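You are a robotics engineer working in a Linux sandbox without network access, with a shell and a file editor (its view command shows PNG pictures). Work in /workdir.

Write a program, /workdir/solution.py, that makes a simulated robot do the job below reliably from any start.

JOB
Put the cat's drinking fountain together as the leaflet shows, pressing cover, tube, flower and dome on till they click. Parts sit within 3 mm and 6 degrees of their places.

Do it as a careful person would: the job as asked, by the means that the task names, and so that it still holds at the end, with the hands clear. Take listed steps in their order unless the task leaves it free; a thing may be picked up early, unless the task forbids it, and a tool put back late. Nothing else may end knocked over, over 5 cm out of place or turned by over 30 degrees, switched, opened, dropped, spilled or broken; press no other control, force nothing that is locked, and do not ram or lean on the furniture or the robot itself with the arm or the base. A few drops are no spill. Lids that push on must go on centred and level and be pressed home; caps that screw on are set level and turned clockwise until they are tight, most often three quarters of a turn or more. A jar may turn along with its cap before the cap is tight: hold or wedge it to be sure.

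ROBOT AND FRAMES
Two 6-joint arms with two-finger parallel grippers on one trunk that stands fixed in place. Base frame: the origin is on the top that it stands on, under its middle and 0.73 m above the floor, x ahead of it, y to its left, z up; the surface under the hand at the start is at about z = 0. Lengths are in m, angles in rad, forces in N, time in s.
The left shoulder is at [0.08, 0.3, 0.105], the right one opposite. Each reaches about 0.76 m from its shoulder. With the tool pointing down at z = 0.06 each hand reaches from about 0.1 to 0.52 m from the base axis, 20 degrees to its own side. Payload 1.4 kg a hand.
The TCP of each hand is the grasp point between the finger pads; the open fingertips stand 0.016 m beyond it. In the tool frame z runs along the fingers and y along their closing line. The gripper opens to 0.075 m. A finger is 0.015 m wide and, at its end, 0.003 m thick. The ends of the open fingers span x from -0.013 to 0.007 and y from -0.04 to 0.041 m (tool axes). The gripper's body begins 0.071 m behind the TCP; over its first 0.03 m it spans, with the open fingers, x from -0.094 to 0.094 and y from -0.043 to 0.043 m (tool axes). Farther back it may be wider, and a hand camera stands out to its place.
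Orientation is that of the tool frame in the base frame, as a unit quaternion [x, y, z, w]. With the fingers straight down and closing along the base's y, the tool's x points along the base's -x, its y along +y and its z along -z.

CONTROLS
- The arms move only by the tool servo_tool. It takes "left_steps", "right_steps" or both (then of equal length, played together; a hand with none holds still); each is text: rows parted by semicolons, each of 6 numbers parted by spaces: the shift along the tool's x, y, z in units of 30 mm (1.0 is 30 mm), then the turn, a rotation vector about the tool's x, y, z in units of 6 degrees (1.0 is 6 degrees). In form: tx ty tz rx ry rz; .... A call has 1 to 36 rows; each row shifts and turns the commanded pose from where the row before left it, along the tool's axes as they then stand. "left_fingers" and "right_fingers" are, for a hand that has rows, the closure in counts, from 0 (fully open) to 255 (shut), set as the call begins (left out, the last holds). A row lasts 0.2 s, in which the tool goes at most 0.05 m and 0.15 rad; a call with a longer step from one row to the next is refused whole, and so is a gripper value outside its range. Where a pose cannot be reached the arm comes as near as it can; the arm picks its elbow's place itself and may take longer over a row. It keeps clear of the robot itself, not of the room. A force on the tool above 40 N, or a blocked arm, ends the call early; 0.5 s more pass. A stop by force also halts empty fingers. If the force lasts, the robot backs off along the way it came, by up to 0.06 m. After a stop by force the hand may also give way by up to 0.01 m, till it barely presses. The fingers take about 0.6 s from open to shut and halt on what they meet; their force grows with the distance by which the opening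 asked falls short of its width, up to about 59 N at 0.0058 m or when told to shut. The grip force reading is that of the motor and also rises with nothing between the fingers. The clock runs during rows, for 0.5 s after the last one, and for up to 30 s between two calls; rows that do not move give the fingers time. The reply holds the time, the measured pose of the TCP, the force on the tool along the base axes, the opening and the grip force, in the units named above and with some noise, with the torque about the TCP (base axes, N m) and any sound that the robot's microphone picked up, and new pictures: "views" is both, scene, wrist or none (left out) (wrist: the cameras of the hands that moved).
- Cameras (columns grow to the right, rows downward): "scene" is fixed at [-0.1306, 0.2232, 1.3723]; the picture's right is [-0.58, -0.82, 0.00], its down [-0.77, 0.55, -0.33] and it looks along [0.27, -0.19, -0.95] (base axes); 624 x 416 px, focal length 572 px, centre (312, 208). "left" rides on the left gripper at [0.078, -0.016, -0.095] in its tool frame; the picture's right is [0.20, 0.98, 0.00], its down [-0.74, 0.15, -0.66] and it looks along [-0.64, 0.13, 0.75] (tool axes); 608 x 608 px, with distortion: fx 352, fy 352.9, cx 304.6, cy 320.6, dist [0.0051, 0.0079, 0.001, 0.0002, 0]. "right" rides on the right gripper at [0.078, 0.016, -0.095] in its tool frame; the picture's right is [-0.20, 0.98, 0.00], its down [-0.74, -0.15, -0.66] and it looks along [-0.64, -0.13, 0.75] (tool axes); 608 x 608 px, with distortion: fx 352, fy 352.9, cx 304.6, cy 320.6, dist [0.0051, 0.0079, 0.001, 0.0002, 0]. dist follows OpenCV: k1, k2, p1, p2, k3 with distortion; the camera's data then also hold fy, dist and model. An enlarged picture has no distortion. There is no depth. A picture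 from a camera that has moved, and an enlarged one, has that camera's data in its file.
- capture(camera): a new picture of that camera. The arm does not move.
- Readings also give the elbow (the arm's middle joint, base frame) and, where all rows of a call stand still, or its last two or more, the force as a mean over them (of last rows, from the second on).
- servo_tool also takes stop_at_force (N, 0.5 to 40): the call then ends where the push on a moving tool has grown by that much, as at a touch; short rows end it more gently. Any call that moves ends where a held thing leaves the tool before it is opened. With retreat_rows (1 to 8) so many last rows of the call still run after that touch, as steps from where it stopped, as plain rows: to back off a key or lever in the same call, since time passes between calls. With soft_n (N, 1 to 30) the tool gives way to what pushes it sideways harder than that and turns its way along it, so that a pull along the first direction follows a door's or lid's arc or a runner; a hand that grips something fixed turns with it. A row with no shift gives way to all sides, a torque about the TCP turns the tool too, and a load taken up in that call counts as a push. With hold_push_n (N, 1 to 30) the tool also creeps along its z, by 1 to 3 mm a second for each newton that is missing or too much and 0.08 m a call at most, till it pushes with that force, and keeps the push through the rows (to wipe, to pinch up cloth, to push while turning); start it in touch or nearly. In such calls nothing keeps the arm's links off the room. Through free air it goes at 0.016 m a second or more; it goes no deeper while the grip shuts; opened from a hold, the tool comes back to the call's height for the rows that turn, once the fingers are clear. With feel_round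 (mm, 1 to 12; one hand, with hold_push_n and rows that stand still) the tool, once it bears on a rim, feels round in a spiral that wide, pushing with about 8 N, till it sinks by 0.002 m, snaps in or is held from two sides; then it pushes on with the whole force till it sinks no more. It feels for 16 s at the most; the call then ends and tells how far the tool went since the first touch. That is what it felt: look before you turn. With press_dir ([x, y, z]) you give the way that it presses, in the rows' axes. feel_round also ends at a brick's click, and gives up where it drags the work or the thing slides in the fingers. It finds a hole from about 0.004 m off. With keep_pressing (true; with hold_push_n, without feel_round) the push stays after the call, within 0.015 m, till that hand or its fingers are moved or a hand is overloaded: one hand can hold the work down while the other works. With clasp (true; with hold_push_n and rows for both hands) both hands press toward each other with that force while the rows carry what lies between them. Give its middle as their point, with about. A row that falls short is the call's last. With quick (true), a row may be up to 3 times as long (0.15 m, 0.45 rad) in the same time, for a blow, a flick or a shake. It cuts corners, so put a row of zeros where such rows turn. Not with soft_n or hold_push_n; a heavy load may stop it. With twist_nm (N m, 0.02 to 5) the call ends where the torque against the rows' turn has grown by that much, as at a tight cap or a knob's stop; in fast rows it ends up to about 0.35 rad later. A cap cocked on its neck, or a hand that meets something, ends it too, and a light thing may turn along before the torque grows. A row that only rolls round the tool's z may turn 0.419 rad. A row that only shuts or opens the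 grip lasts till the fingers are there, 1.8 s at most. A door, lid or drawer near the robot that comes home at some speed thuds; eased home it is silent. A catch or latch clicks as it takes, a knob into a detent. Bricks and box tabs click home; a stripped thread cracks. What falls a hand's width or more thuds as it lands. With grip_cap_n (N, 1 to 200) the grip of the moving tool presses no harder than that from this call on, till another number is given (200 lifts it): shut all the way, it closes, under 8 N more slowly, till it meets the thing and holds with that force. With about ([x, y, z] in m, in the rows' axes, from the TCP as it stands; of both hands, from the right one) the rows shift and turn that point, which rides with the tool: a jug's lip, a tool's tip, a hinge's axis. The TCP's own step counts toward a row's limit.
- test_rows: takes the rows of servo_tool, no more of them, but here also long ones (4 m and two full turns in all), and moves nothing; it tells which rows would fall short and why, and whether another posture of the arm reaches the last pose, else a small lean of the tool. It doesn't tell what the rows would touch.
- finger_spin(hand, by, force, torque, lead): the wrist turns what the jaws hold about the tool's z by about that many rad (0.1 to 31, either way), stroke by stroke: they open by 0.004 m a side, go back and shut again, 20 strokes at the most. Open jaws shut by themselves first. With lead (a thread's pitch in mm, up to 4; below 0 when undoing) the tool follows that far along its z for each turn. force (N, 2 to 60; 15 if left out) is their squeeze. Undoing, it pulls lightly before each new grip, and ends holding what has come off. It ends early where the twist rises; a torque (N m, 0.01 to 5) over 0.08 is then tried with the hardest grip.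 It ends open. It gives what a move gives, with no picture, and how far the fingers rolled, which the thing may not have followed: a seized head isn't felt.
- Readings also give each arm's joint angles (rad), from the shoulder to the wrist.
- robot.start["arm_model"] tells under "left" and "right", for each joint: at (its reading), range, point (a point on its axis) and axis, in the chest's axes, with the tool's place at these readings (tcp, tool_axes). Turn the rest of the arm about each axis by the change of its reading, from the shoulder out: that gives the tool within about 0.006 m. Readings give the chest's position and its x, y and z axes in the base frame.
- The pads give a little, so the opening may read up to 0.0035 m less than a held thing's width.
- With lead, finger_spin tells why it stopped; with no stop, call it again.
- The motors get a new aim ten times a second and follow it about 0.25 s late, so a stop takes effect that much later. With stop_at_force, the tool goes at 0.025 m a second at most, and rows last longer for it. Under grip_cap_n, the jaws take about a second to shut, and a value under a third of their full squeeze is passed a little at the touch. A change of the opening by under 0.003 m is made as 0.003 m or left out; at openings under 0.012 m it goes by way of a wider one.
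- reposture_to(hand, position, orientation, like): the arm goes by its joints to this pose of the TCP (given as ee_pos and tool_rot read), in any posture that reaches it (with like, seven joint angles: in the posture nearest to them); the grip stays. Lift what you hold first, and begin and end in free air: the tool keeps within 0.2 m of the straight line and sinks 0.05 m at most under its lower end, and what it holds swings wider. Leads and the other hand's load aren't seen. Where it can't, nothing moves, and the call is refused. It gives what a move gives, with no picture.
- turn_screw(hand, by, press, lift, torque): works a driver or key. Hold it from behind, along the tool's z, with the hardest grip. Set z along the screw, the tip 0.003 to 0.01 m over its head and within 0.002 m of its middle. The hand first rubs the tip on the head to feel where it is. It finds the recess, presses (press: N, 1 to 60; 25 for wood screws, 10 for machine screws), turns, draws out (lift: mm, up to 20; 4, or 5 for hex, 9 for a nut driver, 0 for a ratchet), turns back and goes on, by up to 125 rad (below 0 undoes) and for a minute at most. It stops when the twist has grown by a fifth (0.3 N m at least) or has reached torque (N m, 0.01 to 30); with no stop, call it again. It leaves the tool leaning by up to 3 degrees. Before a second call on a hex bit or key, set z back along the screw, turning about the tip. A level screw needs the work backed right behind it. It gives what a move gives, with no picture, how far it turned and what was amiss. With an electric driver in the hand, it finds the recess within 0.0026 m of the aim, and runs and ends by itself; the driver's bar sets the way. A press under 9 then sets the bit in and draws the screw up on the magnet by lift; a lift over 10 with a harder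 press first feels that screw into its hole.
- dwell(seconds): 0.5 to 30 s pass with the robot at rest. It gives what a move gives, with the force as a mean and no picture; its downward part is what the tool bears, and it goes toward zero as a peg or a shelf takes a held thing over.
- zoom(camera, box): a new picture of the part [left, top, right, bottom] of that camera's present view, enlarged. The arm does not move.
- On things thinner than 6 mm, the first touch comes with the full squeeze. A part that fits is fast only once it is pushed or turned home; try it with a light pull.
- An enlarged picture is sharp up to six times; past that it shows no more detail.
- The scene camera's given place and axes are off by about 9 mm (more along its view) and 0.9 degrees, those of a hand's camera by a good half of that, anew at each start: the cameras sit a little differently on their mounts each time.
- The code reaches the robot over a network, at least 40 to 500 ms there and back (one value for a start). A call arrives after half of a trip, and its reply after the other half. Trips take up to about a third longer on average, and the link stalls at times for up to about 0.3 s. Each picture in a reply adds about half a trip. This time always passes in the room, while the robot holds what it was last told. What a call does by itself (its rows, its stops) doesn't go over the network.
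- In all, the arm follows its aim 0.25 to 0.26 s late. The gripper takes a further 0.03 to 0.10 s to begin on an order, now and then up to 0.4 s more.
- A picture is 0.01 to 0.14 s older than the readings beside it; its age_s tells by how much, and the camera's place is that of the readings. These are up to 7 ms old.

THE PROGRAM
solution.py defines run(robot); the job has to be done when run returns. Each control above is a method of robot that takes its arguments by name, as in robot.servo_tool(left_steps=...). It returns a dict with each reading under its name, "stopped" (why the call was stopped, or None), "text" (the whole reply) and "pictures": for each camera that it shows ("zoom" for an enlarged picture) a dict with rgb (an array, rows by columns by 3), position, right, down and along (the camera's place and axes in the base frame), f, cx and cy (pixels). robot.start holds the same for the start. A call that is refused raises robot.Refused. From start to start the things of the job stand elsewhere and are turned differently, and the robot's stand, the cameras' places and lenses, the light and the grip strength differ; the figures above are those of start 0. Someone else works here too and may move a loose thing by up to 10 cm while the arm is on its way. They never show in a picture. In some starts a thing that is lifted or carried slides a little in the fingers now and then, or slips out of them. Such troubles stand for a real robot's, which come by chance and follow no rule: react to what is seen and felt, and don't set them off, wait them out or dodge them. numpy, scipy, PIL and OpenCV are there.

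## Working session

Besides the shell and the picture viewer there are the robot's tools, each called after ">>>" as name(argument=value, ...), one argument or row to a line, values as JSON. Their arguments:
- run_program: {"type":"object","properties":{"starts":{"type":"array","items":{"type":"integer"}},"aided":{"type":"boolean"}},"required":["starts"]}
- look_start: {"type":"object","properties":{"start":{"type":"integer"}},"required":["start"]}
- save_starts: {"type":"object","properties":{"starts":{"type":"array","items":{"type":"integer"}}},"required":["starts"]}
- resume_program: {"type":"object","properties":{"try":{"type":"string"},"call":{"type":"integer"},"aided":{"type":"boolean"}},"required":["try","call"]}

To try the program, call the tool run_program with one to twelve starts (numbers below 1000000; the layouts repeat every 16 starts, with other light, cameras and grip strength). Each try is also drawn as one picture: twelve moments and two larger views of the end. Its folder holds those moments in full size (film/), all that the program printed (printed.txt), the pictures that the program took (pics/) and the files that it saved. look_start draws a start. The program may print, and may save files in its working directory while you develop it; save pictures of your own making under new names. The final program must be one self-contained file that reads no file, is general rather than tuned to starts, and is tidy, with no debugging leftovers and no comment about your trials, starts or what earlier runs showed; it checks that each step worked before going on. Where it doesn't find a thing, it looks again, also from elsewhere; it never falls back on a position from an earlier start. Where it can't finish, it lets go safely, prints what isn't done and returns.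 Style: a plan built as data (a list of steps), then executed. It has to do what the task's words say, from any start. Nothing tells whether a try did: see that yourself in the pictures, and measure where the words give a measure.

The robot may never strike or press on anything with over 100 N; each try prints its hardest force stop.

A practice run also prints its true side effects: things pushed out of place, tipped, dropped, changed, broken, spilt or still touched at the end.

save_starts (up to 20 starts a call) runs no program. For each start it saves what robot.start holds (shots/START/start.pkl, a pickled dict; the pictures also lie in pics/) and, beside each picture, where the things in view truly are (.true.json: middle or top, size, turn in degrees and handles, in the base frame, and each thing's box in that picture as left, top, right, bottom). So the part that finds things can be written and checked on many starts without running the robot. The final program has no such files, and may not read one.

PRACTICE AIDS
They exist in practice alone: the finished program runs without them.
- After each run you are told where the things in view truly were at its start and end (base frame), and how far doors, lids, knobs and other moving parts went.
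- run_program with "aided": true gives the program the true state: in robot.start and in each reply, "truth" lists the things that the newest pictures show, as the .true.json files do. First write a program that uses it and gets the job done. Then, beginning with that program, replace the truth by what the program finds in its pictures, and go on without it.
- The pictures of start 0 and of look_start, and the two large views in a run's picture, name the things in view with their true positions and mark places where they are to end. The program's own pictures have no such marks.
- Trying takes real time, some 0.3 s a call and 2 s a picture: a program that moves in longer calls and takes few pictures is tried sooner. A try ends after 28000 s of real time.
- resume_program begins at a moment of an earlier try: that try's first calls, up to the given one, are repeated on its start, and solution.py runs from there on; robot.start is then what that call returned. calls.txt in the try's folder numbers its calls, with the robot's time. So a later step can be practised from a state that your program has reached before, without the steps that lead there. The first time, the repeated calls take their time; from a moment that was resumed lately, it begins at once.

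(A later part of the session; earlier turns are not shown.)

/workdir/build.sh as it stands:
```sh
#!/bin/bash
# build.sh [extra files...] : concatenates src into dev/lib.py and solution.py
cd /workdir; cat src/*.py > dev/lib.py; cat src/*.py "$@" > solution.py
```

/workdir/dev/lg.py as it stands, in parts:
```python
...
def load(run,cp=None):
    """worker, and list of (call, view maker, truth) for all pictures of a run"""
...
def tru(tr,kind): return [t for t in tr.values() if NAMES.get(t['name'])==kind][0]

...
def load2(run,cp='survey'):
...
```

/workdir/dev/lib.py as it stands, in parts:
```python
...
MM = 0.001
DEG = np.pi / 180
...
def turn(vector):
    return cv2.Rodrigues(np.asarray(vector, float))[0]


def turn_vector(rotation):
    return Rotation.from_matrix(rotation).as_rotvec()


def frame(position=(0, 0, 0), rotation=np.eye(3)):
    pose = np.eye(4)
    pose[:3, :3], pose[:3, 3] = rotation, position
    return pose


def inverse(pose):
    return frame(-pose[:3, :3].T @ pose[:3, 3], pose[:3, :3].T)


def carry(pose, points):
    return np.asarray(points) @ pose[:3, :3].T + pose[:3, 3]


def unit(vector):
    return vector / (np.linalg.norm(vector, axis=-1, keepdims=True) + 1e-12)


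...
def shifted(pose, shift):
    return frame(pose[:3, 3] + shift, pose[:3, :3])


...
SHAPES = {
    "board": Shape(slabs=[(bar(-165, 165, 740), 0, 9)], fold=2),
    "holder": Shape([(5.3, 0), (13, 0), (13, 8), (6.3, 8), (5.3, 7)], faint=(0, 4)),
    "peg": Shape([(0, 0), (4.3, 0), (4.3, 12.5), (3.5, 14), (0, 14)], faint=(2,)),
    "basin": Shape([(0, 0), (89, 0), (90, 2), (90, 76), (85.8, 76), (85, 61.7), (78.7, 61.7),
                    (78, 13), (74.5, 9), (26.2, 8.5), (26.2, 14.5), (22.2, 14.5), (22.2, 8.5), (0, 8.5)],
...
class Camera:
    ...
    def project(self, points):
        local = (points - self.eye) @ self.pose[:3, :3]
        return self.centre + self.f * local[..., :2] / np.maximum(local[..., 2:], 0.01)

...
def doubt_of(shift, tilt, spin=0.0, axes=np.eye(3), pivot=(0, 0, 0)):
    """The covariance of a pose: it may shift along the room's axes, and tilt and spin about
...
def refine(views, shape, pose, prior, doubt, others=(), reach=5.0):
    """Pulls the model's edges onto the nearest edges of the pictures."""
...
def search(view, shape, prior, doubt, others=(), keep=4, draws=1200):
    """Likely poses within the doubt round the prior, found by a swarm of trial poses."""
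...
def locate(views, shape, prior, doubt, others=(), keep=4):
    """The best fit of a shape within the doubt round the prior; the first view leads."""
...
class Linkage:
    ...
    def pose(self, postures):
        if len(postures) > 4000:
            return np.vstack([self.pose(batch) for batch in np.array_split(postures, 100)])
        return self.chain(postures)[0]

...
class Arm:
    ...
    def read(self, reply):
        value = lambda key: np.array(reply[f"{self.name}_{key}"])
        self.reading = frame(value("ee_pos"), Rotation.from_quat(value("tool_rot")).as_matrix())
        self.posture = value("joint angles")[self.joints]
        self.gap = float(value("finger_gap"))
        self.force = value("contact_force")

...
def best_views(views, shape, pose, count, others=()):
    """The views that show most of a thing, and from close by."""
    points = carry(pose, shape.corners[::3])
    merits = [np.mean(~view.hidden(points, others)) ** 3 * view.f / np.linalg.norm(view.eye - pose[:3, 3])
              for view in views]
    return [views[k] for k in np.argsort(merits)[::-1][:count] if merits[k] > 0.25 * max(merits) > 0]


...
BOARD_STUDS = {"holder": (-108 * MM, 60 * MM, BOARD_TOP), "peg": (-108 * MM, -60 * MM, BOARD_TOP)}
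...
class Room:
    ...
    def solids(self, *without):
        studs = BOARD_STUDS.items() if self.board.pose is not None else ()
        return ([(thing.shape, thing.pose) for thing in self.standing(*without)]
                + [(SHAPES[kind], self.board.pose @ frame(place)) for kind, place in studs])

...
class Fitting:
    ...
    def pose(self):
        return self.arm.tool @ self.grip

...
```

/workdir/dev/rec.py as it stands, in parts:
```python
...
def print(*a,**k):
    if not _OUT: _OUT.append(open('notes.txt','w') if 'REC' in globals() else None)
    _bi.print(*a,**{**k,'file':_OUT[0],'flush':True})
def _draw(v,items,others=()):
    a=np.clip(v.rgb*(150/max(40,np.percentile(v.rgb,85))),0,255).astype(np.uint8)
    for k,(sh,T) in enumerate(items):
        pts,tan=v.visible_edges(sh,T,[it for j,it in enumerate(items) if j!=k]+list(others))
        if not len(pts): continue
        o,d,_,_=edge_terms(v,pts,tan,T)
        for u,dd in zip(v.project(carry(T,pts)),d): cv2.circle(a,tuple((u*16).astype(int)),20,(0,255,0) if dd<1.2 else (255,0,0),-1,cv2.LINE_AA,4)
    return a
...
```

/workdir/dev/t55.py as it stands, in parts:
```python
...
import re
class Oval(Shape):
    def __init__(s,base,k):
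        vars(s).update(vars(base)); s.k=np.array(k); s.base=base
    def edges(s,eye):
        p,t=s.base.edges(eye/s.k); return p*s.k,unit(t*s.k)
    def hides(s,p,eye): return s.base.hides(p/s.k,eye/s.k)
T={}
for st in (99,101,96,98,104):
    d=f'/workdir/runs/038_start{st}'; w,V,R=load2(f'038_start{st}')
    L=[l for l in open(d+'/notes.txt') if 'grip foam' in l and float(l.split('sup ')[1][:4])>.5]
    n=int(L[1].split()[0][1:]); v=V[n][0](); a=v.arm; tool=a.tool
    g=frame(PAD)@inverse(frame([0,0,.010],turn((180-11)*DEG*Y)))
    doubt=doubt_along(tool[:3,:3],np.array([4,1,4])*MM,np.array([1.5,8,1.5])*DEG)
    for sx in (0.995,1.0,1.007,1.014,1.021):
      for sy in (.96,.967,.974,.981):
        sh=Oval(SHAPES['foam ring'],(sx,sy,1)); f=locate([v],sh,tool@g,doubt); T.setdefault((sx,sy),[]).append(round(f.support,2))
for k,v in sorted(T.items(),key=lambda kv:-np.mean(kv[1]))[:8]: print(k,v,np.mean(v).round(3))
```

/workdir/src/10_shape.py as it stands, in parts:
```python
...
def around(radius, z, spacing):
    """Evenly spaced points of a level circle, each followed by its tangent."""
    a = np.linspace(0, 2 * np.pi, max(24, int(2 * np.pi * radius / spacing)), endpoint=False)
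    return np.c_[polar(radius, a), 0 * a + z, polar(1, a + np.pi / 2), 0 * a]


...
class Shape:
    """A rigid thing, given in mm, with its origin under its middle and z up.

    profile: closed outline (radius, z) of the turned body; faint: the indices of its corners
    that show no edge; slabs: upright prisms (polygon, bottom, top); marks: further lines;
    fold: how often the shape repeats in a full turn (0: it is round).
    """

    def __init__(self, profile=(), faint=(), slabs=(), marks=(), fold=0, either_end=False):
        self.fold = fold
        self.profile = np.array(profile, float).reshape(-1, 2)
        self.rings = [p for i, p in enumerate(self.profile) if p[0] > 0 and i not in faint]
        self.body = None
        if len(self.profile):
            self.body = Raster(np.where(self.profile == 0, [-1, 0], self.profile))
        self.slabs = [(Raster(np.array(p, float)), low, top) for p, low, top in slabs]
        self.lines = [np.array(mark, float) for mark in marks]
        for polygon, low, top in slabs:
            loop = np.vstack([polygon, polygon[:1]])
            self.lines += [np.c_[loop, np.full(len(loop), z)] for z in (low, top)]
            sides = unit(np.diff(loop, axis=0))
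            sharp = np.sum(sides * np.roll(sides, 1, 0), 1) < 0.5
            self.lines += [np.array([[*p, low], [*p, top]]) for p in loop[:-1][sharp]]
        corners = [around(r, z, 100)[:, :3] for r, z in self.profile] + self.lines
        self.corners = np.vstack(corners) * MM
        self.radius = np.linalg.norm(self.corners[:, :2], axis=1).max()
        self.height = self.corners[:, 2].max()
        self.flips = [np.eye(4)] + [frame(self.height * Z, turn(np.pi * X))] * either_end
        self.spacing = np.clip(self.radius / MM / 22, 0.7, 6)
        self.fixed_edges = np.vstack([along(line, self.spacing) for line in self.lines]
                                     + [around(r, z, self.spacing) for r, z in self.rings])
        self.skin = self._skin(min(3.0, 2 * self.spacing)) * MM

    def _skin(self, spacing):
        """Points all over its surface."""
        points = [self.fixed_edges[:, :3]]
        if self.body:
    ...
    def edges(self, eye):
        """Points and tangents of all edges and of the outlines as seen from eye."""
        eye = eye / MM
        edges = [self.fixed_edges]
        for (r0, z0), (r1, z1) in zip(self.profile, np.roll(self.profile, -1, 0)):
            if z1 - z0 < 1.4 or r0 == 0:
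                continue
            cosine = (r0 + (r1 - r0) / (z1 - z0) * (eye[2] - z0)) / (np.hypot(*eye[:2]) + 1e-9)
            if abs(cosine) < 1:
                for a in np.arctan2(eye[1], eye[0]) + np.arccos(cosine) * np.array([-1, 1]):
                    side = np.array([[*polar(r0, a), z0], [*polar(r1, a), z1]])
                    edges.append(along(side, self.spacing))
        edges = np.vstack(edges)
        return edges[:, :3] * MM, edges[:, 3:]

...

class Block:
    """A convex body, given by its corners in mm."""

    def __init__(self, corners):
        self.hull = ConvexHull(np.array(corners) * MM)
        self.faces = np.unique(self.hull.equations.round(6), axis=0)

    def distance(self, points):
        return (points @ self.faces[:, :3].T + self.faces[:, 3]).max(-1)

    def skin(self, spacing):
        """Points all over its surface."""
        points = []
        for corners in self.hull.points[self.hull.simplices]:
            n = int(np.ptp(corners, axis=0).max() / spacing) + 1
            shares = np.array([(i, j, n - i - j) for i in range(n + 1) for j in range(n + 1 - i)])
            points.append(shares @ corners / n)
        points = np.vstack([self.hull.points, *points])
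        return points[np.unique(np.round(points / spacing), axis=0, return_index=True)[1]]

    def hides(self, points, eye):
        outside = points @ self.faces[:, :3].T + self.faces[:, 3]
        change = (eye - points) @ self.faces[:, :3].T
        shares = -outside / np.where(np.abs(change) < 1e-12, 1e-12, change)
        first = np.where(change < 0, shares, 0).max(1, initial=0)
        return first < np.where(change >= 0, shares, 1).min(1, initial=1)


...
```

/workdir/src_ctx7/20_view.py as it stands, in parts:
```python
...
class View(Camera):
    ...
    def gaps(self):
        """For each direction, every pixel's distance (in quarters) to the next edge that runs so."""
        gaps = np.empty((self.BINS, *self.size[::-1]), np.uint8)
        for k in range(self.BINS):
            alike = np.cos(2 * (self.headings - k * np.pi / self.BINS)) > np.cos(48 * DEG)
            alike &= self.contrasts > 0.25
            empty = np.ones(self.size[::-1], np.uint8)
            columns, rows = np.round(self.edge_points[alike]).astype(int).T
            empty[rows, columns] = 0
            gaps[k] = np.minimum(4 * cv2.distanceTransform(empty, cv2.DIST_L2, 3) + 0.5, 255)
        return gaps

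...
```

```bash
cd /workdir && cp -r src src_ctx9 && cd dev && cat > t57.py <<'E'
from lg import *
ims=[]
for st in (96,97,98,99,101,102,103,104,107,108):
    w,V,R=load2(f'038_start{st}'); n0=pickle.load(open(f'/workdir/runs/038_start{st}/cp_survey.pkl','rb'))['n']
    views=[V[n][0]() for n in V if n<=n0 and R[n][0]=='capture'][2:]
    out=[]
    for kind in 'peg','holder':
        sh=SHAPES[kind]; g=w.room.board.pose@frame(BOARD_STUDS[kind])
        if kind=='holder': g=shifted(g,Y*.008)
        oth=[s for s in w.room.solids() if s[0] is not sh]
        vs=best_views(views,sh,g,3,oth); ps=[]
        for v in vs:
            f=locate([v],sh,g,doubt_of([4*MM,4*MM,.5*MM],.3*DEG),oth); ps.append(f.pose[:3,3])
            if kind=='peg' and v is vs[0]:
                u=v.project(carry(f.pose,Z*.007)).astype(int); c=v.rgb[max(0,u[1]-40):u[1]+40,max(0,u[0]-40):u[0]+40]
                ims.append(cv2.resize(c,(240,240),interpolation=cv2.INTER_CUBIC))
            out.append('%.2f'%f.support)
        m=np.median(ps,0); out+= [kind,m[:2]/MM,carry(inverse(w.room.board.pose),m)[:2]/MM]
    print(st,w.room.board.pose[:2,3]/MM,'%.1f'%(turn_vector(w.room.board.pose[:3,:3])[2]/DEG),*out)
cv2.imwrite('/workdir/pics/a.png',np.vstack([np.hstack(ims[:5]),np.hstack(ims[5:])])[...,::-1])
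E
python t57.py; grep -n "body" ../runs/038_start102/notes.txt | head; tail -30 ../runs/038_start102/notes.txt | cut -c1-220
```

```text
96 [329.5 -16.2] -0.3 0.73 0.68 0.73 peg [221.2 -75.8] [-108.1  -60.2] 0.52 0.48 0.53 holder [221.5  43. ] [-108.3   58.6]
97 [329.3 -15.2] -0.1 0.64 0.65 0.71 peg [220.5 -74.7] [-108.6  -59.8] 0.43 0.47 0.50 holder [220.8  44.5] [-108.5   59.5]
98 [330.5 -15.4] -0.2 0.68 0.67 0.73 peg [220.9 -74.8] [-109.4  -59.8] 0.47 0.54 0.56 holder [221.1  43. ] [-109.6   58.1]
99 [330.2 -16.6] -0.1 0.74 0.69 0.79 peg [221.1 -76.8] [-109.   -60.5] 0.43 0.53 0.48 holder [223.2  42.5] [-107.    58.9]
101 [331.9 -15.4] -0.4 0.73 0.77 0.73 peg [221.5 -75.5] [-110.   -60.8] 0.48 0.51 0.57 holder [222.6  43.6] [-109.7   58.3]
102 [331.3 -11. ] 0.1 0.68 0.75 0.86 peg [222.5 -74.9] [-108.8  -63.8] 0.47 0.46 0.50 holder [219.9  46.1] [-111.4   57.2]
103 [330.6 -16. ] -0.1 0.69 0.68 0.71 peg [222.1 -75.1] [-108.4  -59.3] 0.47 0.52 0.46 holder [222.8  43.6] [-107.9   59.4]
104 [328.5 -14.6] 0.1 0.72 0.73 0.70 peg [222.4 -74.1] [-106.2  -59.2] 0.51 0.48 0.48 holder [224.3  45.5] [-104.    60.4]
107 [327.9  36.1] 0.2 0.68 0.73 0.76 peg [221.5 -24.6] [-106.7  -60.2] 0.44 0.45 0.51 holder [222.2  96.1] [-105.6   60.4]
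108 [328.1 -14.8] 0.1 0.73 0.75 0.71 peg [221.  -75.2] [-107.2  -60.2] 0.42 0.47 0.56 holder [223.3  44.4] [-104.7   59.4]
154:#332 t607 cut ["right hand out of reach, approached as far as the arm can: row 2 (row 2: the arm would meet the robot's body; short by 0.011 m and 0.052 rad)"]
156:#334 t609 cut ["right hand out of reach, approached as far as the arm can: row 1 (row 1: the arm would meet the robot's body; short by 0.006 m and 0.0 rad)"]
157:#335 t610 cut ["right hand out of reach, approached as far as the arm can: row 1 (row 1: the arm would meet the robot's body; short by 0.011 m and 0.017 rad)"]
158:#336 t610 cut ["right hand out of reach, approached as far as the arm can: row 1 (row 1: the arm would meet the robot's body; short by 0.011 m and 0.017 rad)"]
159:#337 t612 cut ["right hand out of reach, approached as far as the arm can: row 1 (row 1: the arm would meet the robot's body; short by 0.012 m and 0.017 rad)"]
160:#338 t612 cut ["right hand out of reach, approached as far as the arm can: row 1 (row 1: the arm would meet the robot's body; short by 0.012 m and 0.017 rad)"]
161:#339 t613 cut ["right hand out of reach, approached as far as the arm can: row 1 (row 1: the arm would meet the robot's body; short by 0.012 m and 0.017 rad)"]
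162:#340 t614 cut ["right hand out of reach, approached as far as the arm can: row 1 (row 1: the arm would meet the robot's body; short by 0.012 m and 0.017 rad)"]
167:#354 t637 test right 12 right hand would fall short: row 6, 7, 8, 9, 10, 11, 12 (row 6: the arm would meet the robot's body; short by 0.01 m and 0.279 rad; another posture of the arm reaches the last pose)
168:#357 t641 test right 12 right hand would fall short: row 6, 7, 8, 9, 10, 11, 12 (row 6: the arm would meet the robot's body; short by 0.01 m and 0.279 rad; another posture of the arm reaches the last pose)
#346 t621 fountain [ 0.2 -0.6 -0. ]
#352 t634 inspect dome sup 0.90 n68 err[-0.5 -1.6  1.9] tilt 1.0/0 pic 62
#354 t637 test right 12 right hand would fall short: row 6, 7, 8, 9, 10, 11, 12 (row 6: the arm would meet the robot's body; short by 0.01 m and 0.279 rad; another posture of the arm reaches the last pose)
#357 t641 test right 12 right hand would fall short: row 6, 7, 8, 9, 10, 11, 12 (row 6: the arm would meet the robot's body; short by 0.01 m and 0.279 rad; another posture of the arm reaches the last pose)
#358 t641 test right 14 right hand would fall short: row 7, 8, 9, 10, 11, 12, 13, 14 (row 7: the arm would meet the robot's body; short by 0.01 m and 0.14 rad; another posture of the arm reaches the last pose)
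#361 t651 cut ["right hand out of reach, approached as far as the arm can: row 2 (row 2: the arm would meet the robot's body; short by 0.007 m and 0.035 rad)"]
#362 t651 take dome sup 0.90 n68 err[-0.6  0.7  1.5] tilt 0.9/0 pic 63 [ 0.1  2.2 -0.4 -0.9 -1.5  0. ]
#363 t653 cut ["right hand out of reach, approached as far as the arm can: row 3 (row 3: the arm would meet the robot's body; short by 0.011 m and 0.052 rad)"]
#364 t654 cut ["right hand out of reach, approached as far as the arm can: row 2 (row 2: the arm would meet the robot's body; short by 0.009 m and 0.035 rad)"]
#368 t659 reached [ 1.6  1.4  1.8  0.5 -0.2  0.2]
#369 t662 gap 0.031
#371 t663 grip dome sup 0.87 n56 err[-0.1  0.6  1.4] tilt 0.9/0 pic 64 [-1.4  0.3 -1.  -0.4 -0.2  0.1]
pic 65
#381 t692 grip dome sup 0.87 n53 err[-0.2 -0.2  1.9] tilt 0.2/1 pic 66 [ 0.3 -0.3  0.4 -0.1  0.2  0.1]
#386 t699 compare l pic 67 0.85/64 0.13/242 [ 1.  -1.1 -0.4] [-2.9  0.2 -0.5 -1.   0.6 -0.2]
#387 t699 compare r pic 68 0.85/57 0.08/248 [-1.6 -2.1  2.6] [-1.7 -1.9  2.6 -0.3  0.  -0.4]
#388 t699 grip dome sup 0.86 n56 err[ 0.7 -1.4  2.3] tilt 0.6/1 pic 69 [ 0.1  0.1  0.   0.1  0.1 -0. ]
#388 t699 measure [ 0.  0.  0. -0. -0.  0.] to home [ 0.2  0.  11.9 -0.5 -0.1  0.3]
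dome: the dome and its seat cannot be seen
#394 t708 inspect basin sup 0.56 n327 err[-2.3 -2.9  0.5] tilt 0.5/0 pic 70
#394 t708 fountain [-3.2 -5.5  0. ]
#397 t710 grip dome sup 0.85 n52 err[ 0.5 -1.4  2.2] tilt 1.0/2 pic 71 [-0.3 -0.4  0.   0.2  0.  -0. ]
#402 t718 compare l pic 72 0.86/64 0.07/230 [ 0.2 -1.1 -2.8] [-1.9  0.8 -1.7 -1.3  0.1 -0.2]
#403 t718 compare r pic 73 0.89/48 0.08/232 [-3.2  0.4 -0.6] [-3.6  0.4  0.   0.1  0.1  0.1]
#404 t718 grip dome sup 0.88 n48 err[ 0.6 -1.2  2.1] tilt 0.4/1 pic 74 [ 0.1  0.2 -0.8 -0.1 -0.1 -0. ]
#404 t718 measure [ 0.  0.  0. -0. -0.  0.] to home [ 0.6 -0.2  9.9 -0.5  0.3 -0.1]
dome: the dome and its seat cannot be seen
#404 t718 STEP dome False real 2852 cpu 103 rss 376
   truth [([0.372, -0.017, 0.143], 1)]
CHECKPOINT dome call 404
```

View /workdir/pics/a.png

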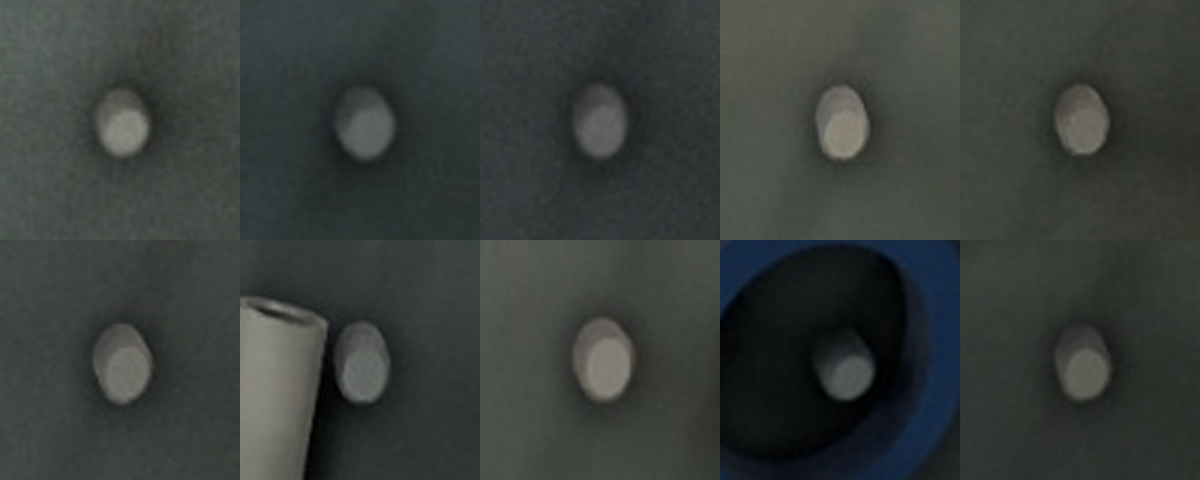

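```bash
cd /workdir && python - <<'E'
import re
p='src/10_shape.py'; s=open(p).read()
s=s.replace('''    profile: closed outline (radius, z) of the turned body; faint: the indices of its corners
    that show no edge; slabs: upright prisms (polygon, bottom, top); marks: further lines;
    fold: how often the shape repeats in a full turn (0: it is round).
''','''    profile: closed outline (radius, z) of the turned body; faint: the indices of its corners
    that show only in outline; slabs: upright prisms (polygon, bottom, top); marks: further
    lines; fold: how often the shape repeats in a full turn (0: it is round).
''')
s=s.replace('''        self.skin = self._skin(min(3.0, 2 * self.spacing)) * MM
''','''        self.skin = self._skin(min(3.0, 2 * self.spacing)) * MM
        outward = unit(np.roll(self.profile, -1, 0) - self.profile)[:, ::-1] * [1, -1]
        self.shoulders = [(around(*self.profile[i], self.spacing), outward[[i - 1, i]])
                          for i in faint if np.linalg.det(outward[[i - 1, i]]) > 0]
''')
s=s.replace('''        edges = [self.fixed_edges]
        for (r0''','''        edges = [self.fixed_edges]
        for ring, normals in self.shoulders:
            rays = eye - ring[:, :3]
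            facing = np.c_[np.sum(rays[:, :2] * unit(ring[:, :2]), 1), rays[:, 2]] @ normals.T
            edges.append(ring[facing.prod(1) < 0])
        for (r0''')
s=s.replace('''class Block:''','''class Oval(Shape):
    """A soft round shape as it is when fingers press it along its y to a share of its width."""

    def __init__(self, shape, share):
        vars(self).update(vars(shape))
        self.stretch = np.array([1.25 - share / 4, share, 1])

    def edges(self, eye):
        points, tangents = super().edges(eye / self.stretch)
        return points * self.stretch, unit(tangents * self.stretch)

    def hides(self, points, eye):
        return super().hides(points / self.stretch, eye / self.stretch)


class Block:''')
open(p,'w').write(s)
p='src/20_view.py'; s=open(p).read()
s=s.replace("np.minimum(4 * cv2.distanceTransform(empty, cv2.DIST_L2, 3) + 0.5, 255)","4 * np.minimum(cv2.distanceTransform(empty, cv2.DIST_L2, 3), 63) + 0.5")
open(p,'w').write(s)
E
./build.sh dev/rec.py dev/x4.py; cd dev; cat geo.py | head -20; cat > t58.py <<'E'
from lg import *
def ell(n,a=16,b=9,z0=9): 
    t=np.linspace(0,np.pi/2,n+1)[:-1]; return [(a*np.cos(x),z0+b*np.sin(x)) for x in t]
def mk(pr,f0=2): pr=[(0,0),(16,0),*pr,(0,18)]; return Shape(pr,faint=tuple(range(f0,len(pr)-1)))
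C={'old':SHAPES['dome'],'ell':mk(ell(5)),'ell+ring':mk(ell(5),3),'old+ring':mk([(16, 9), (15.4, 10.8), (12.8, 13.6), (7, 17)],3),'sph':mk([(16,9),(12.8,13.4),(9,16),(4.5,17.5)],3),'sph8':mk([(16,8),(13,12.5),(9,15.6),(4.5,17.4)],3),'ell8':mk(ell(5,16,10,8)),'ell10':mk(ell(5,16,8,10))}
S={k:[] for k in C}; ims=[]
for st in (96,98,99,101,102,103,104,108):
    d=f'/workdir/runs/038_start{st}'; w,V,R=load2(f'038_start{st}')
    L=[l for l in open(d+'/notes.txt') if 'inspect dome' in l or 'take dome' in l][:3]
    for l in L:
        n=int(l.split()[0][1:]); v=V[n][0](); t=tru(V[n][1],'dome'); g=frame(np.array(t['centre'])-Z*.009); row=[]
        for k,sh in C.items():
            f=locate([v],sh,g,doubt_of(2.5*MM,2*DEG)); S[k].append((f.support,f.count)); row.append('%.2f/%d'%(f.support,f.count))
            if k=='old+ring' and len(ims)<12: ims.append(cv2.resize(_draw(v,[(sh,f.pose)]),(330,330)))
        f=locate([v],C['old'],g@frame(Z*.012,turn(np.pi*X)),doubt_of(3*MM,3*DEG))
        print(st,n,*row,'| flipped %.2f/%d'%(f.support,f.count))
for k in S: print(k,np.mean(S[k],0))
cv2.imwrite('/workdir/pics/a.png',np.vstack([np.hstack(ims[i:i+4]) for i in (0,4,8)])[...,::-1])
E
python t58.py
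```

```text
from lib import *
from mont import *
import pickle,time
def bar(x0,x1,w,a=0):
    p=np.array([[x0,-w/2],[x1,-w/2],[x1,w/2],[x0,w/2]]); c,s=np.cos(a),np.sin(a); return p@np.array([[c,s],[-s,c]])
P={}
P['cordless pump']=(dict(R=21,h=24.5,rc=12.7,ri=10.2,H=29,hf=24.5,r1=7,r2=5.5,h2=23),lambda p:Shape([(0,0),(p['R'],0),(p['R'],p['h']),(p['rc'],p['h']),(p['rc'],p['H']),(p['ri'],p['H']),(p['ri'],p['hf']),(p['r1'],p['hf']),(p['r2'],p['h2']),(p['r2'],10),(0,10)],faint=(9,)),['R'])
P['impeller']=(dict(rm=5,h1=14,h2=15.2,R=9,H=24.5,rh=3,w=1.2,Rv=9),lambda p:Shape([(0,0),(p['rm'],0),(p['rm'],p['h1']),(p['R'],p['h1']),(p['R'],p['h2']),(p['rh'],p['h2']),(p['rh'],p['H']),(0,p['H'])],faint=(5,),slabs=[(bar(p['rh'],p['Rv'],p['w'],k*np.pi/3),p['h2'],p['H']) for k in range(6)],fold=6),['R'])
P['foam ring']=(dict(R=29,r=21.5,H=19),lambda p:Shape([(p['r'],0),(p['R'],0),(p['R'],p['H']),(p['r'],p['H'])]),['R'])
P['impeller cover']=(dict(R=16.5,h1=14,r2=15.5,h2=15,rn=4.8,h3=22.5,rt=4,H=24,rd=3),lambda p:Shape([(0,0),(p['R'],0),(p['R'],p['h1']),(p['r2'],p['h2']),(p['rn'],p['h2']),(p['rn'],p['h3']),(p['rt'],p['H']),(p['rd'],p['H']),(0,p['H'])],faint=(5,)),['R'])
P['riser tube']=(dict(R=8,r=5,H=58),lambda p:Shape([(p['r'],0),(p['R'],0),(p['R'],p['H']),(p['r'],p['H'])]),['R'])
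P['flower dome']=(dict(R=16,h1=10,r2=13,h2=14.5,r3=7,h3=17.3,H=18),lambda p:Shape([(0,0),(p['R'],0),(p['R'],p['h1']),(p['r2'],p['h2']),(p['r3'],p['h3']),(0,p['H'])],faint=(3,4)),['R'])
P['filter dish']=(dict(R=83.5,h1=9,h2=12,ri=72,hf=2.5,rh=16.5,H=25,r=8.5,ro=74,w=3,hd=11),lambda p:Shape([(p['r'],0),(p['ro'],0),(p['ro'],p['h1']),(p['R'],p['h1']),(p['R'],p['h2']),(p['ri'],p['h2']),(p['ri'],p['hf']),(p['rh'],p['hf']),(p['rh'],p['H']),(p['r'],p['H'])],slabs=[(bar(p['rh'],p['ri'],p['w'],a),p['hf'],p['hd']) for a in (np.pi/2,-np.pi/2)],fold=2),['R'])
P['drinking plate']=(dict(R=90,h1=7,h2=10,rh=14,H=24,r=8.5,hh=10),lambda p:Shape([(p['r'],p['h1']),(p['R'],p['h1']),(p['R'],p['h2']),(p['rh'],p['hh']),(p['rh'],p['H']),(p['r'],p['H'])]),['R'])
P['fountain basin']=(dict(R=90,H=76,ri=86,hl=62,rl=78,hf=4,ro=26,hr=8,rr=22.5,rb=88,rc=74,hc=7),lambda p:Shape([(0,0),(p['rb'],0),(p['R'],2),(p['R'],p['H']),(p['ri'],p['H']),(p['ri'],p['hl']),(p['rl'],p['hl']),(p['rl'],p['hc']),(p['rc'],p['hf']),(p['ro'],p['hf']),(p['ro'],p['hr']),(p['rr'],p['hr']),(p['rr'],p['hf']),(0,p['hf'])],faint=(2,)),['R'])
P['holder']=(dict(R=13,H=10,r1=6.3,r=5.3,h=9),lambda p:Shape([(p['r'],0),(p['R'],0),(p['R'],p['H']),(p['r1'],p['H']),(p['r'],p['h'])]),['R'])
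P['peg']=(dict(R=4.3,h=12.5,r=3.5,H=14),lambda p:Shape([(0,0),(p['R'],0),(p['R'],p['h']),(p['r'],p['H']),(0,p['H'])],faint=(2,)),['H'])
P['flower spout']=(dict(R=13,H=26,r=5,hp=14,r0=8),lambda p:Shape([(p['r'],0),(p['R'],0),(p['R'],p['H']),(p['r'],p['H'])]),['R'])
def campose(p): return frame(p['position'],Rotation.from_matrix(np.c_[p['right'],p['down'],p['along']]).as_matrix())
def draw(v,items,gain=1.5,scale=1):Traceback (most recent call last):
  File "/workdir/dev/t58.py", line 14, in <module>
    if k=='old+ring' and len(ims)<12: ims.append(cv2.resize(_draw(v,[(sh,f.pose)]),(330,330)))
                                                            ^^^^^
NameError: name '_draw' is not defined. Did you mean: 'draw'?
```

View /workdir/pics/a.png

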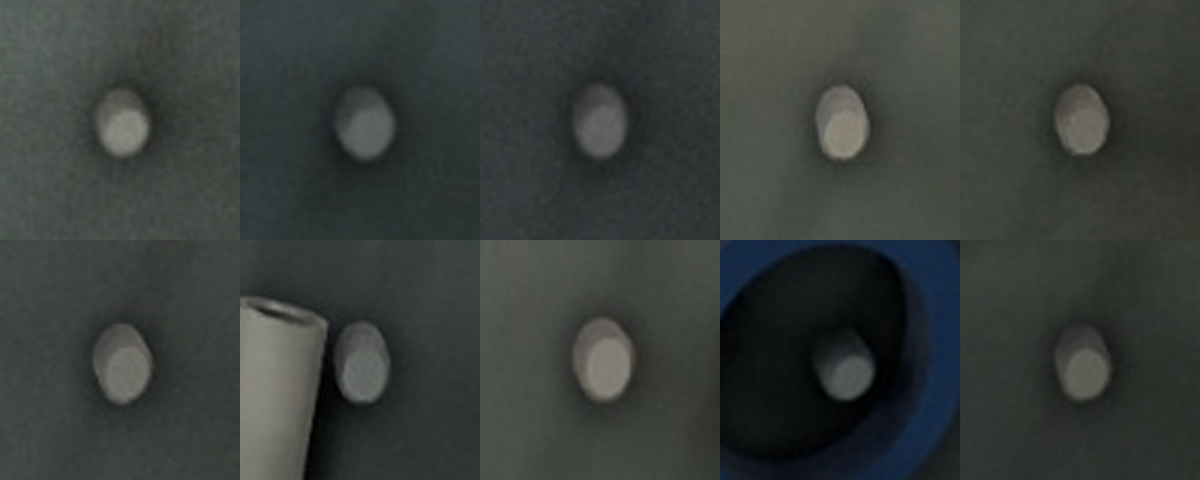

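```bash
cd /workdir/dev; sed -i '1a import lg; _draw=lg._draw' t58.py; python t58.py
```

```text
96 445 0.00/0 0.00/0 0.00/0 0.00/0 0.00/0 0.00/0 0.00/0 0.00/0 | flipped 0.00/0
96 464 0.00/0 0.00/0 0.00/0 0.00/0 0.00/0 0.00/0 0.00/0 0.00/0 | flipped 0.00/0
96 470 0.00/0 0.00/0 0.00/0 0.00/0 0.00/0 0.00/0 0.00/0 0.00/0 | flipped 0.00/0
98 451 0.82/124 0.86/121 0.57/183 0.65/192 0.65/202 0.50/181 0.84/121 0.75/120 | flipped 0.53/175
98 456 0.79/119 0.86/118 0.59/176 0.65/183 0.68/182 0.56/175 0.89/118 0.72/119 | flipped 0.47/171
102 328 0.76/117 0.84/115 0.54/172 0.60/178 0.63/177 0.53/173 0.88/116 0.72/116 | flipped 0.37/163
102 333 0.79/121 0.87/120 0.61/179 0.66/188 0.71/186 0.60/177 0.88/119 0.72/120 | flipped 0.53/173
102 352 0.81/104 0.86/103 0.55/159 0.63/168 0.69/163 0.59/159 0.88/103 0.71/102 | flipped 0.48/155
103 422 0.74/118 0.83/116 0.56/172 0.61/181 0.63/179 0.63/173 0.87/117 0.70/117 | flipped 0.46/172
103 427 0.00/0 0.00/0 0.00/0 0.00/0 0.00/0 0.00/0 0.00/0 0.00/0 | flipped 0.00/0
103 439 0.52/17 0.52/16 0.51/25 0.51/25 0.51/25 0.55/23 0.48/17 0.52/17 | flipped 0.45/22
104 355 0.81/121 0.88/120 0.57/180 0.64/190 0.69/192 0.57/179 0.87/120 0.74/119 | flipped 0.55/173
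104 368 0.81/121 0.89/119 0.56/180 0.65/189 0.68/192 0.57/180 0.87/121 0.75/118 | flipped 0.53/173
104 373 0.84/136 0.89/135 0.78/211 0.75/234 0.77/192 0.62/191 0.89/136 0.85/135 | flipped 0.78/183
108 384 0.87/129 0.88/128 0.63/194 0.69/206 0.74/186 0.56/196 0.89/129 0.84/128 | flipped 0.69/180
108 391 0.83/115 0.80/115 0.60/169 0.65/174 0.68/175 0.60/167 0.86/117 0.77/115 | flipped 0.49/168
old [ 0.6 84.3]
ell [ 0.6 83.2]
ell+ring [  0.4 125.4]
old+ring [  0.5 132.1]
sph [  0.5 128.5]
sph8 [  0.4 123.7]
ell8 [ 0.6 83.8]
ell10 [ 0.5 83.3]
```

View /workdir/pics/a.png

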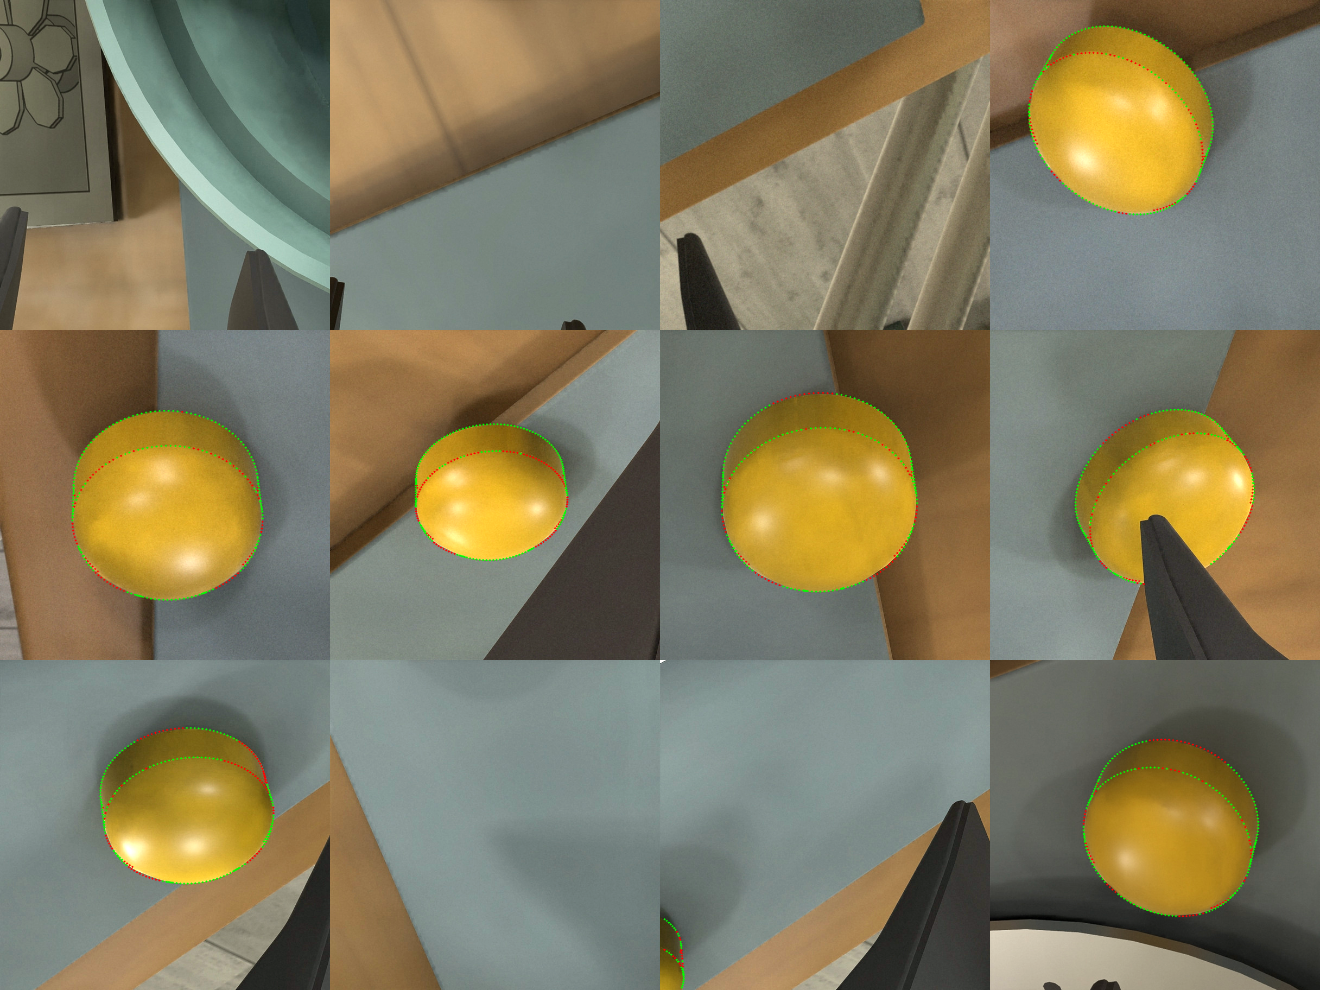

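```bash
cd /workdir/dev; grep -n "dome" ../runs/038_start96/notes.txt | cut -c1-160 | head -30; cat > t59.py <<'E'
from lg import *
from scipy.optimize import minimize
D=[]
for st in (98,102,103,104,108):
    d=f'/workdir/runs/038_start{st}'; w,V,R=load2(f'038_start{st}')
    L=[l for l in open(d+'/notes.txt') if ('inspect dome' in l or 'take dome' in l or 'grip dome' in l) and float(l.split('sup ')[1][:4])>.5][:5]
    for l in L:
        n=int(l.split()[0][1:]); v=V[n][0](); t=tru(V[n][1],'dome'); g=frame(np.array(t['centre'])-Z*.009)
        if t['tilt']>8: continue
        f=locate([v],SHAPES['dome'],g,doubt_of(2.5*MM,2*DEG))
        if f.support>.6: D.append((v,f.pose))
print(len(D))
def mk(p,ring): 
    pr=[(0,0),(16,0),(16,p[0]),(p[1],12),(p[2],14.5),(p[3],16.5),(p[4],17.6),(0,18)]; return Shape(pr,faint=tuple(range(2+ring,7)))
def score(p,ring):
    sh=mk(p,ring); return np.mean([refine([v],sh,P,P,doubt_of(2*MM,2*DEG),reach=3).support for v,P in D])
for ring in 1,0:
  p=np.array([9,14.6,12,8.4,4.4]); best=score(p,ring)
  for step in .6,.3,.15:
    for it in range(2):
        for k in range(5):
            for sg in 1,-1:
                q=p.copy(); q[k]+=sg*step; s=score(q,ring)
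                if s>best+.001: best,p=s,q; break
  print(ring,p,best)
E
time python t59.py
```

```text
9:   dome err[267.3 192.4   4.8] tilt 134.0/0
198:   before push [('riser tube', [0.375, -0.015, 0.086], -109.0, 0), ('flower spout', [0.375, -0.016, 0.125], 129.0, 1), ('flower dome', [0.219, -0.1, 0.018],
209:#445 t809 doubtful dome sup 0.20 n113 err[282.6 130.9   6. ] tilt 146.4/0 pic
210:#445 t809 inspect dome sup 0.18 n68 err[291.7 141.1   5.2] tilt 11.9/0 pic 84
211:#458 t827 suspect dome sup 0.63 n124 err[-55.1 237.6   0.6] tilt 39.5/0 pic
212:#464 t852 doubtful dome sup 0.03 n70 err[-64.9 231.4   0.4] tilt 50.4/0 pic
213:#464 t852 inspect dome sup 0.10 n59 err[-69.9 243.7  -2.1] tilt 27.2/0 pic 85
214:#464 t852 suspect dome sup 0.62 n94 err[ 251.2 -304.6    0.5] tilt 33.0/0 pic
215:#470 t863 doubtful dome sup 0.29 n100 err[ 239.4 -302.    -2.5] tilt 36.6/0 pic
216:#470 t863 inspect dome sup 0.14 n70 err[ 245.4 -301.2   -5.3] tilt 11.6/0 pic 86
217:#470 t863 suspect dome sup 0.58 n95 err[ 172.1 -272.6   11.6] tilt 25.6/0 pic
218:#476 t874 doubtful dome sup 0.23 n100 err[ 172.3 -272.4   18.6] tilt 47.8/0 pic
219:#476 t874 inspect dome sup 0.16 n63 err[ 174.9 -301.9    3.3] tilt 23.6/0 pic 87
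20
1 [ 8.2 14.5 12.2  7.8  4.4] 0.7090167382217571
0 [ 9.5 14.3 12.   8.4  4.4] 0.8183453966674712
real	0m30.287s
user	0m30.012s
sys	0m0.464s
```

```bash
cd /workdir/runs; for s in 038_* 035_*; do echo -n "$s: "; awk '/STEP survey/{f=1;next} /CHECKPOINT/{exit} f' $s/notes.txt | python3 -c "
import sys,re
o=[]
for l in sys.stdin:
    if 'missing' in l: o.append(l.strip()); continue
    m=re.search(r'err\[(.*)\] tilt (.*)/(.*)',l); e=[float(x) for x in m[1].split()]; t=abs(float(m[2])-float(m[3]))
    if max(map(abs,e))>5 or (t>15): o.append(l.strip())
print(o)"; done; ls | cut -d_ -f1 | uniq -c | tr '\n' ' '; cd ..; python - <<'E'
import json,numpy as np
for s in range(16):
    import glob
    T={}
    for f in glob.glob(f'shots/{s}/pics/*.true.json'):
        j=json.load(open(f)); j=j if isinstance(j,list) else j.get('things',j)
        for t in j: T[t['name'],round(t['centre'][1],1) if t['name']=='carbon filter' else 0]=t
    peg=np.array([.222,-.075+(.05 if s in(11,15) else 0)])
    print(s,[(k[0],int(1000*np.linalg.norm(np.array(t['centre'][:2])-peg)),t['centre'],t.get('tilt')) for k,t in T.items() if np.linalg.norm(np.array(t['centre'][:2])-peg)<max(t['size'][:2])/2+.035 and max(t['size'])<.3])
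E
```

```text
038_start101: ['dome err[-0.8  2.6 -1.4] tilt 159.0/0', 'impeller err[-3.4  1.6  6.5] tilt 1.4/0']
038_start102: ['dome err[-4.3  6.2  0.9] tilt 153.3/0']
038_start103: ['dome err[-1.5 -0.1 -2.3] tilt 161.4/0']
038_start104: ['dome err[ 2.8 -1.9 -1.6] tilt 166.6/0']
038_start107: ['dome err[-5.9  6.1  2.2] tilt 159.6/0', 'tube err[-4.9  2.7  5.3] tilt 79.7/78']
038_start108: ['dome err[-1.9  0.4 -3. ] tilt 163.5/0']
038_start96: ['dome err[267.3 192.4   4.8] tilt 134.0/0']
038_start97: ['dome err[-3.1  2.4 -3.2] tilt 172.0/0', 'impeller err[-3.5  0.2  5.1] tilt 0.5/0']
038_start98: ['dome err[-0.7  5.8  0.4] tilt 163.6/0']
038_start99: ['dome err[-4.7 -1.4 -2.5] tilt 156.2/0']
035_start100: ['impeller err[-2.9  1.2  5.6] tilt 1.1/0']
035_start101: []
035_start102: []
035_start96: []
035_start98: []
035_start99: []
      1 002       1 003       1 004       1 005       1 006       1 007       5 008       1 009       1 010       5 011       1 012       1 013       1 014       1 015       1 016       1 017       1 018       1 019       1 020       1 021       1 022       1 023       1 024       1 025       1 026       1 027       1 028       1 029       1 030       1 031       1 032       1 033       1 034       6 035       1 036       1 037      10 038 # notes (dev only)
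  File "<stdin>", line 9, in <module>
KeyError: 'size'
```

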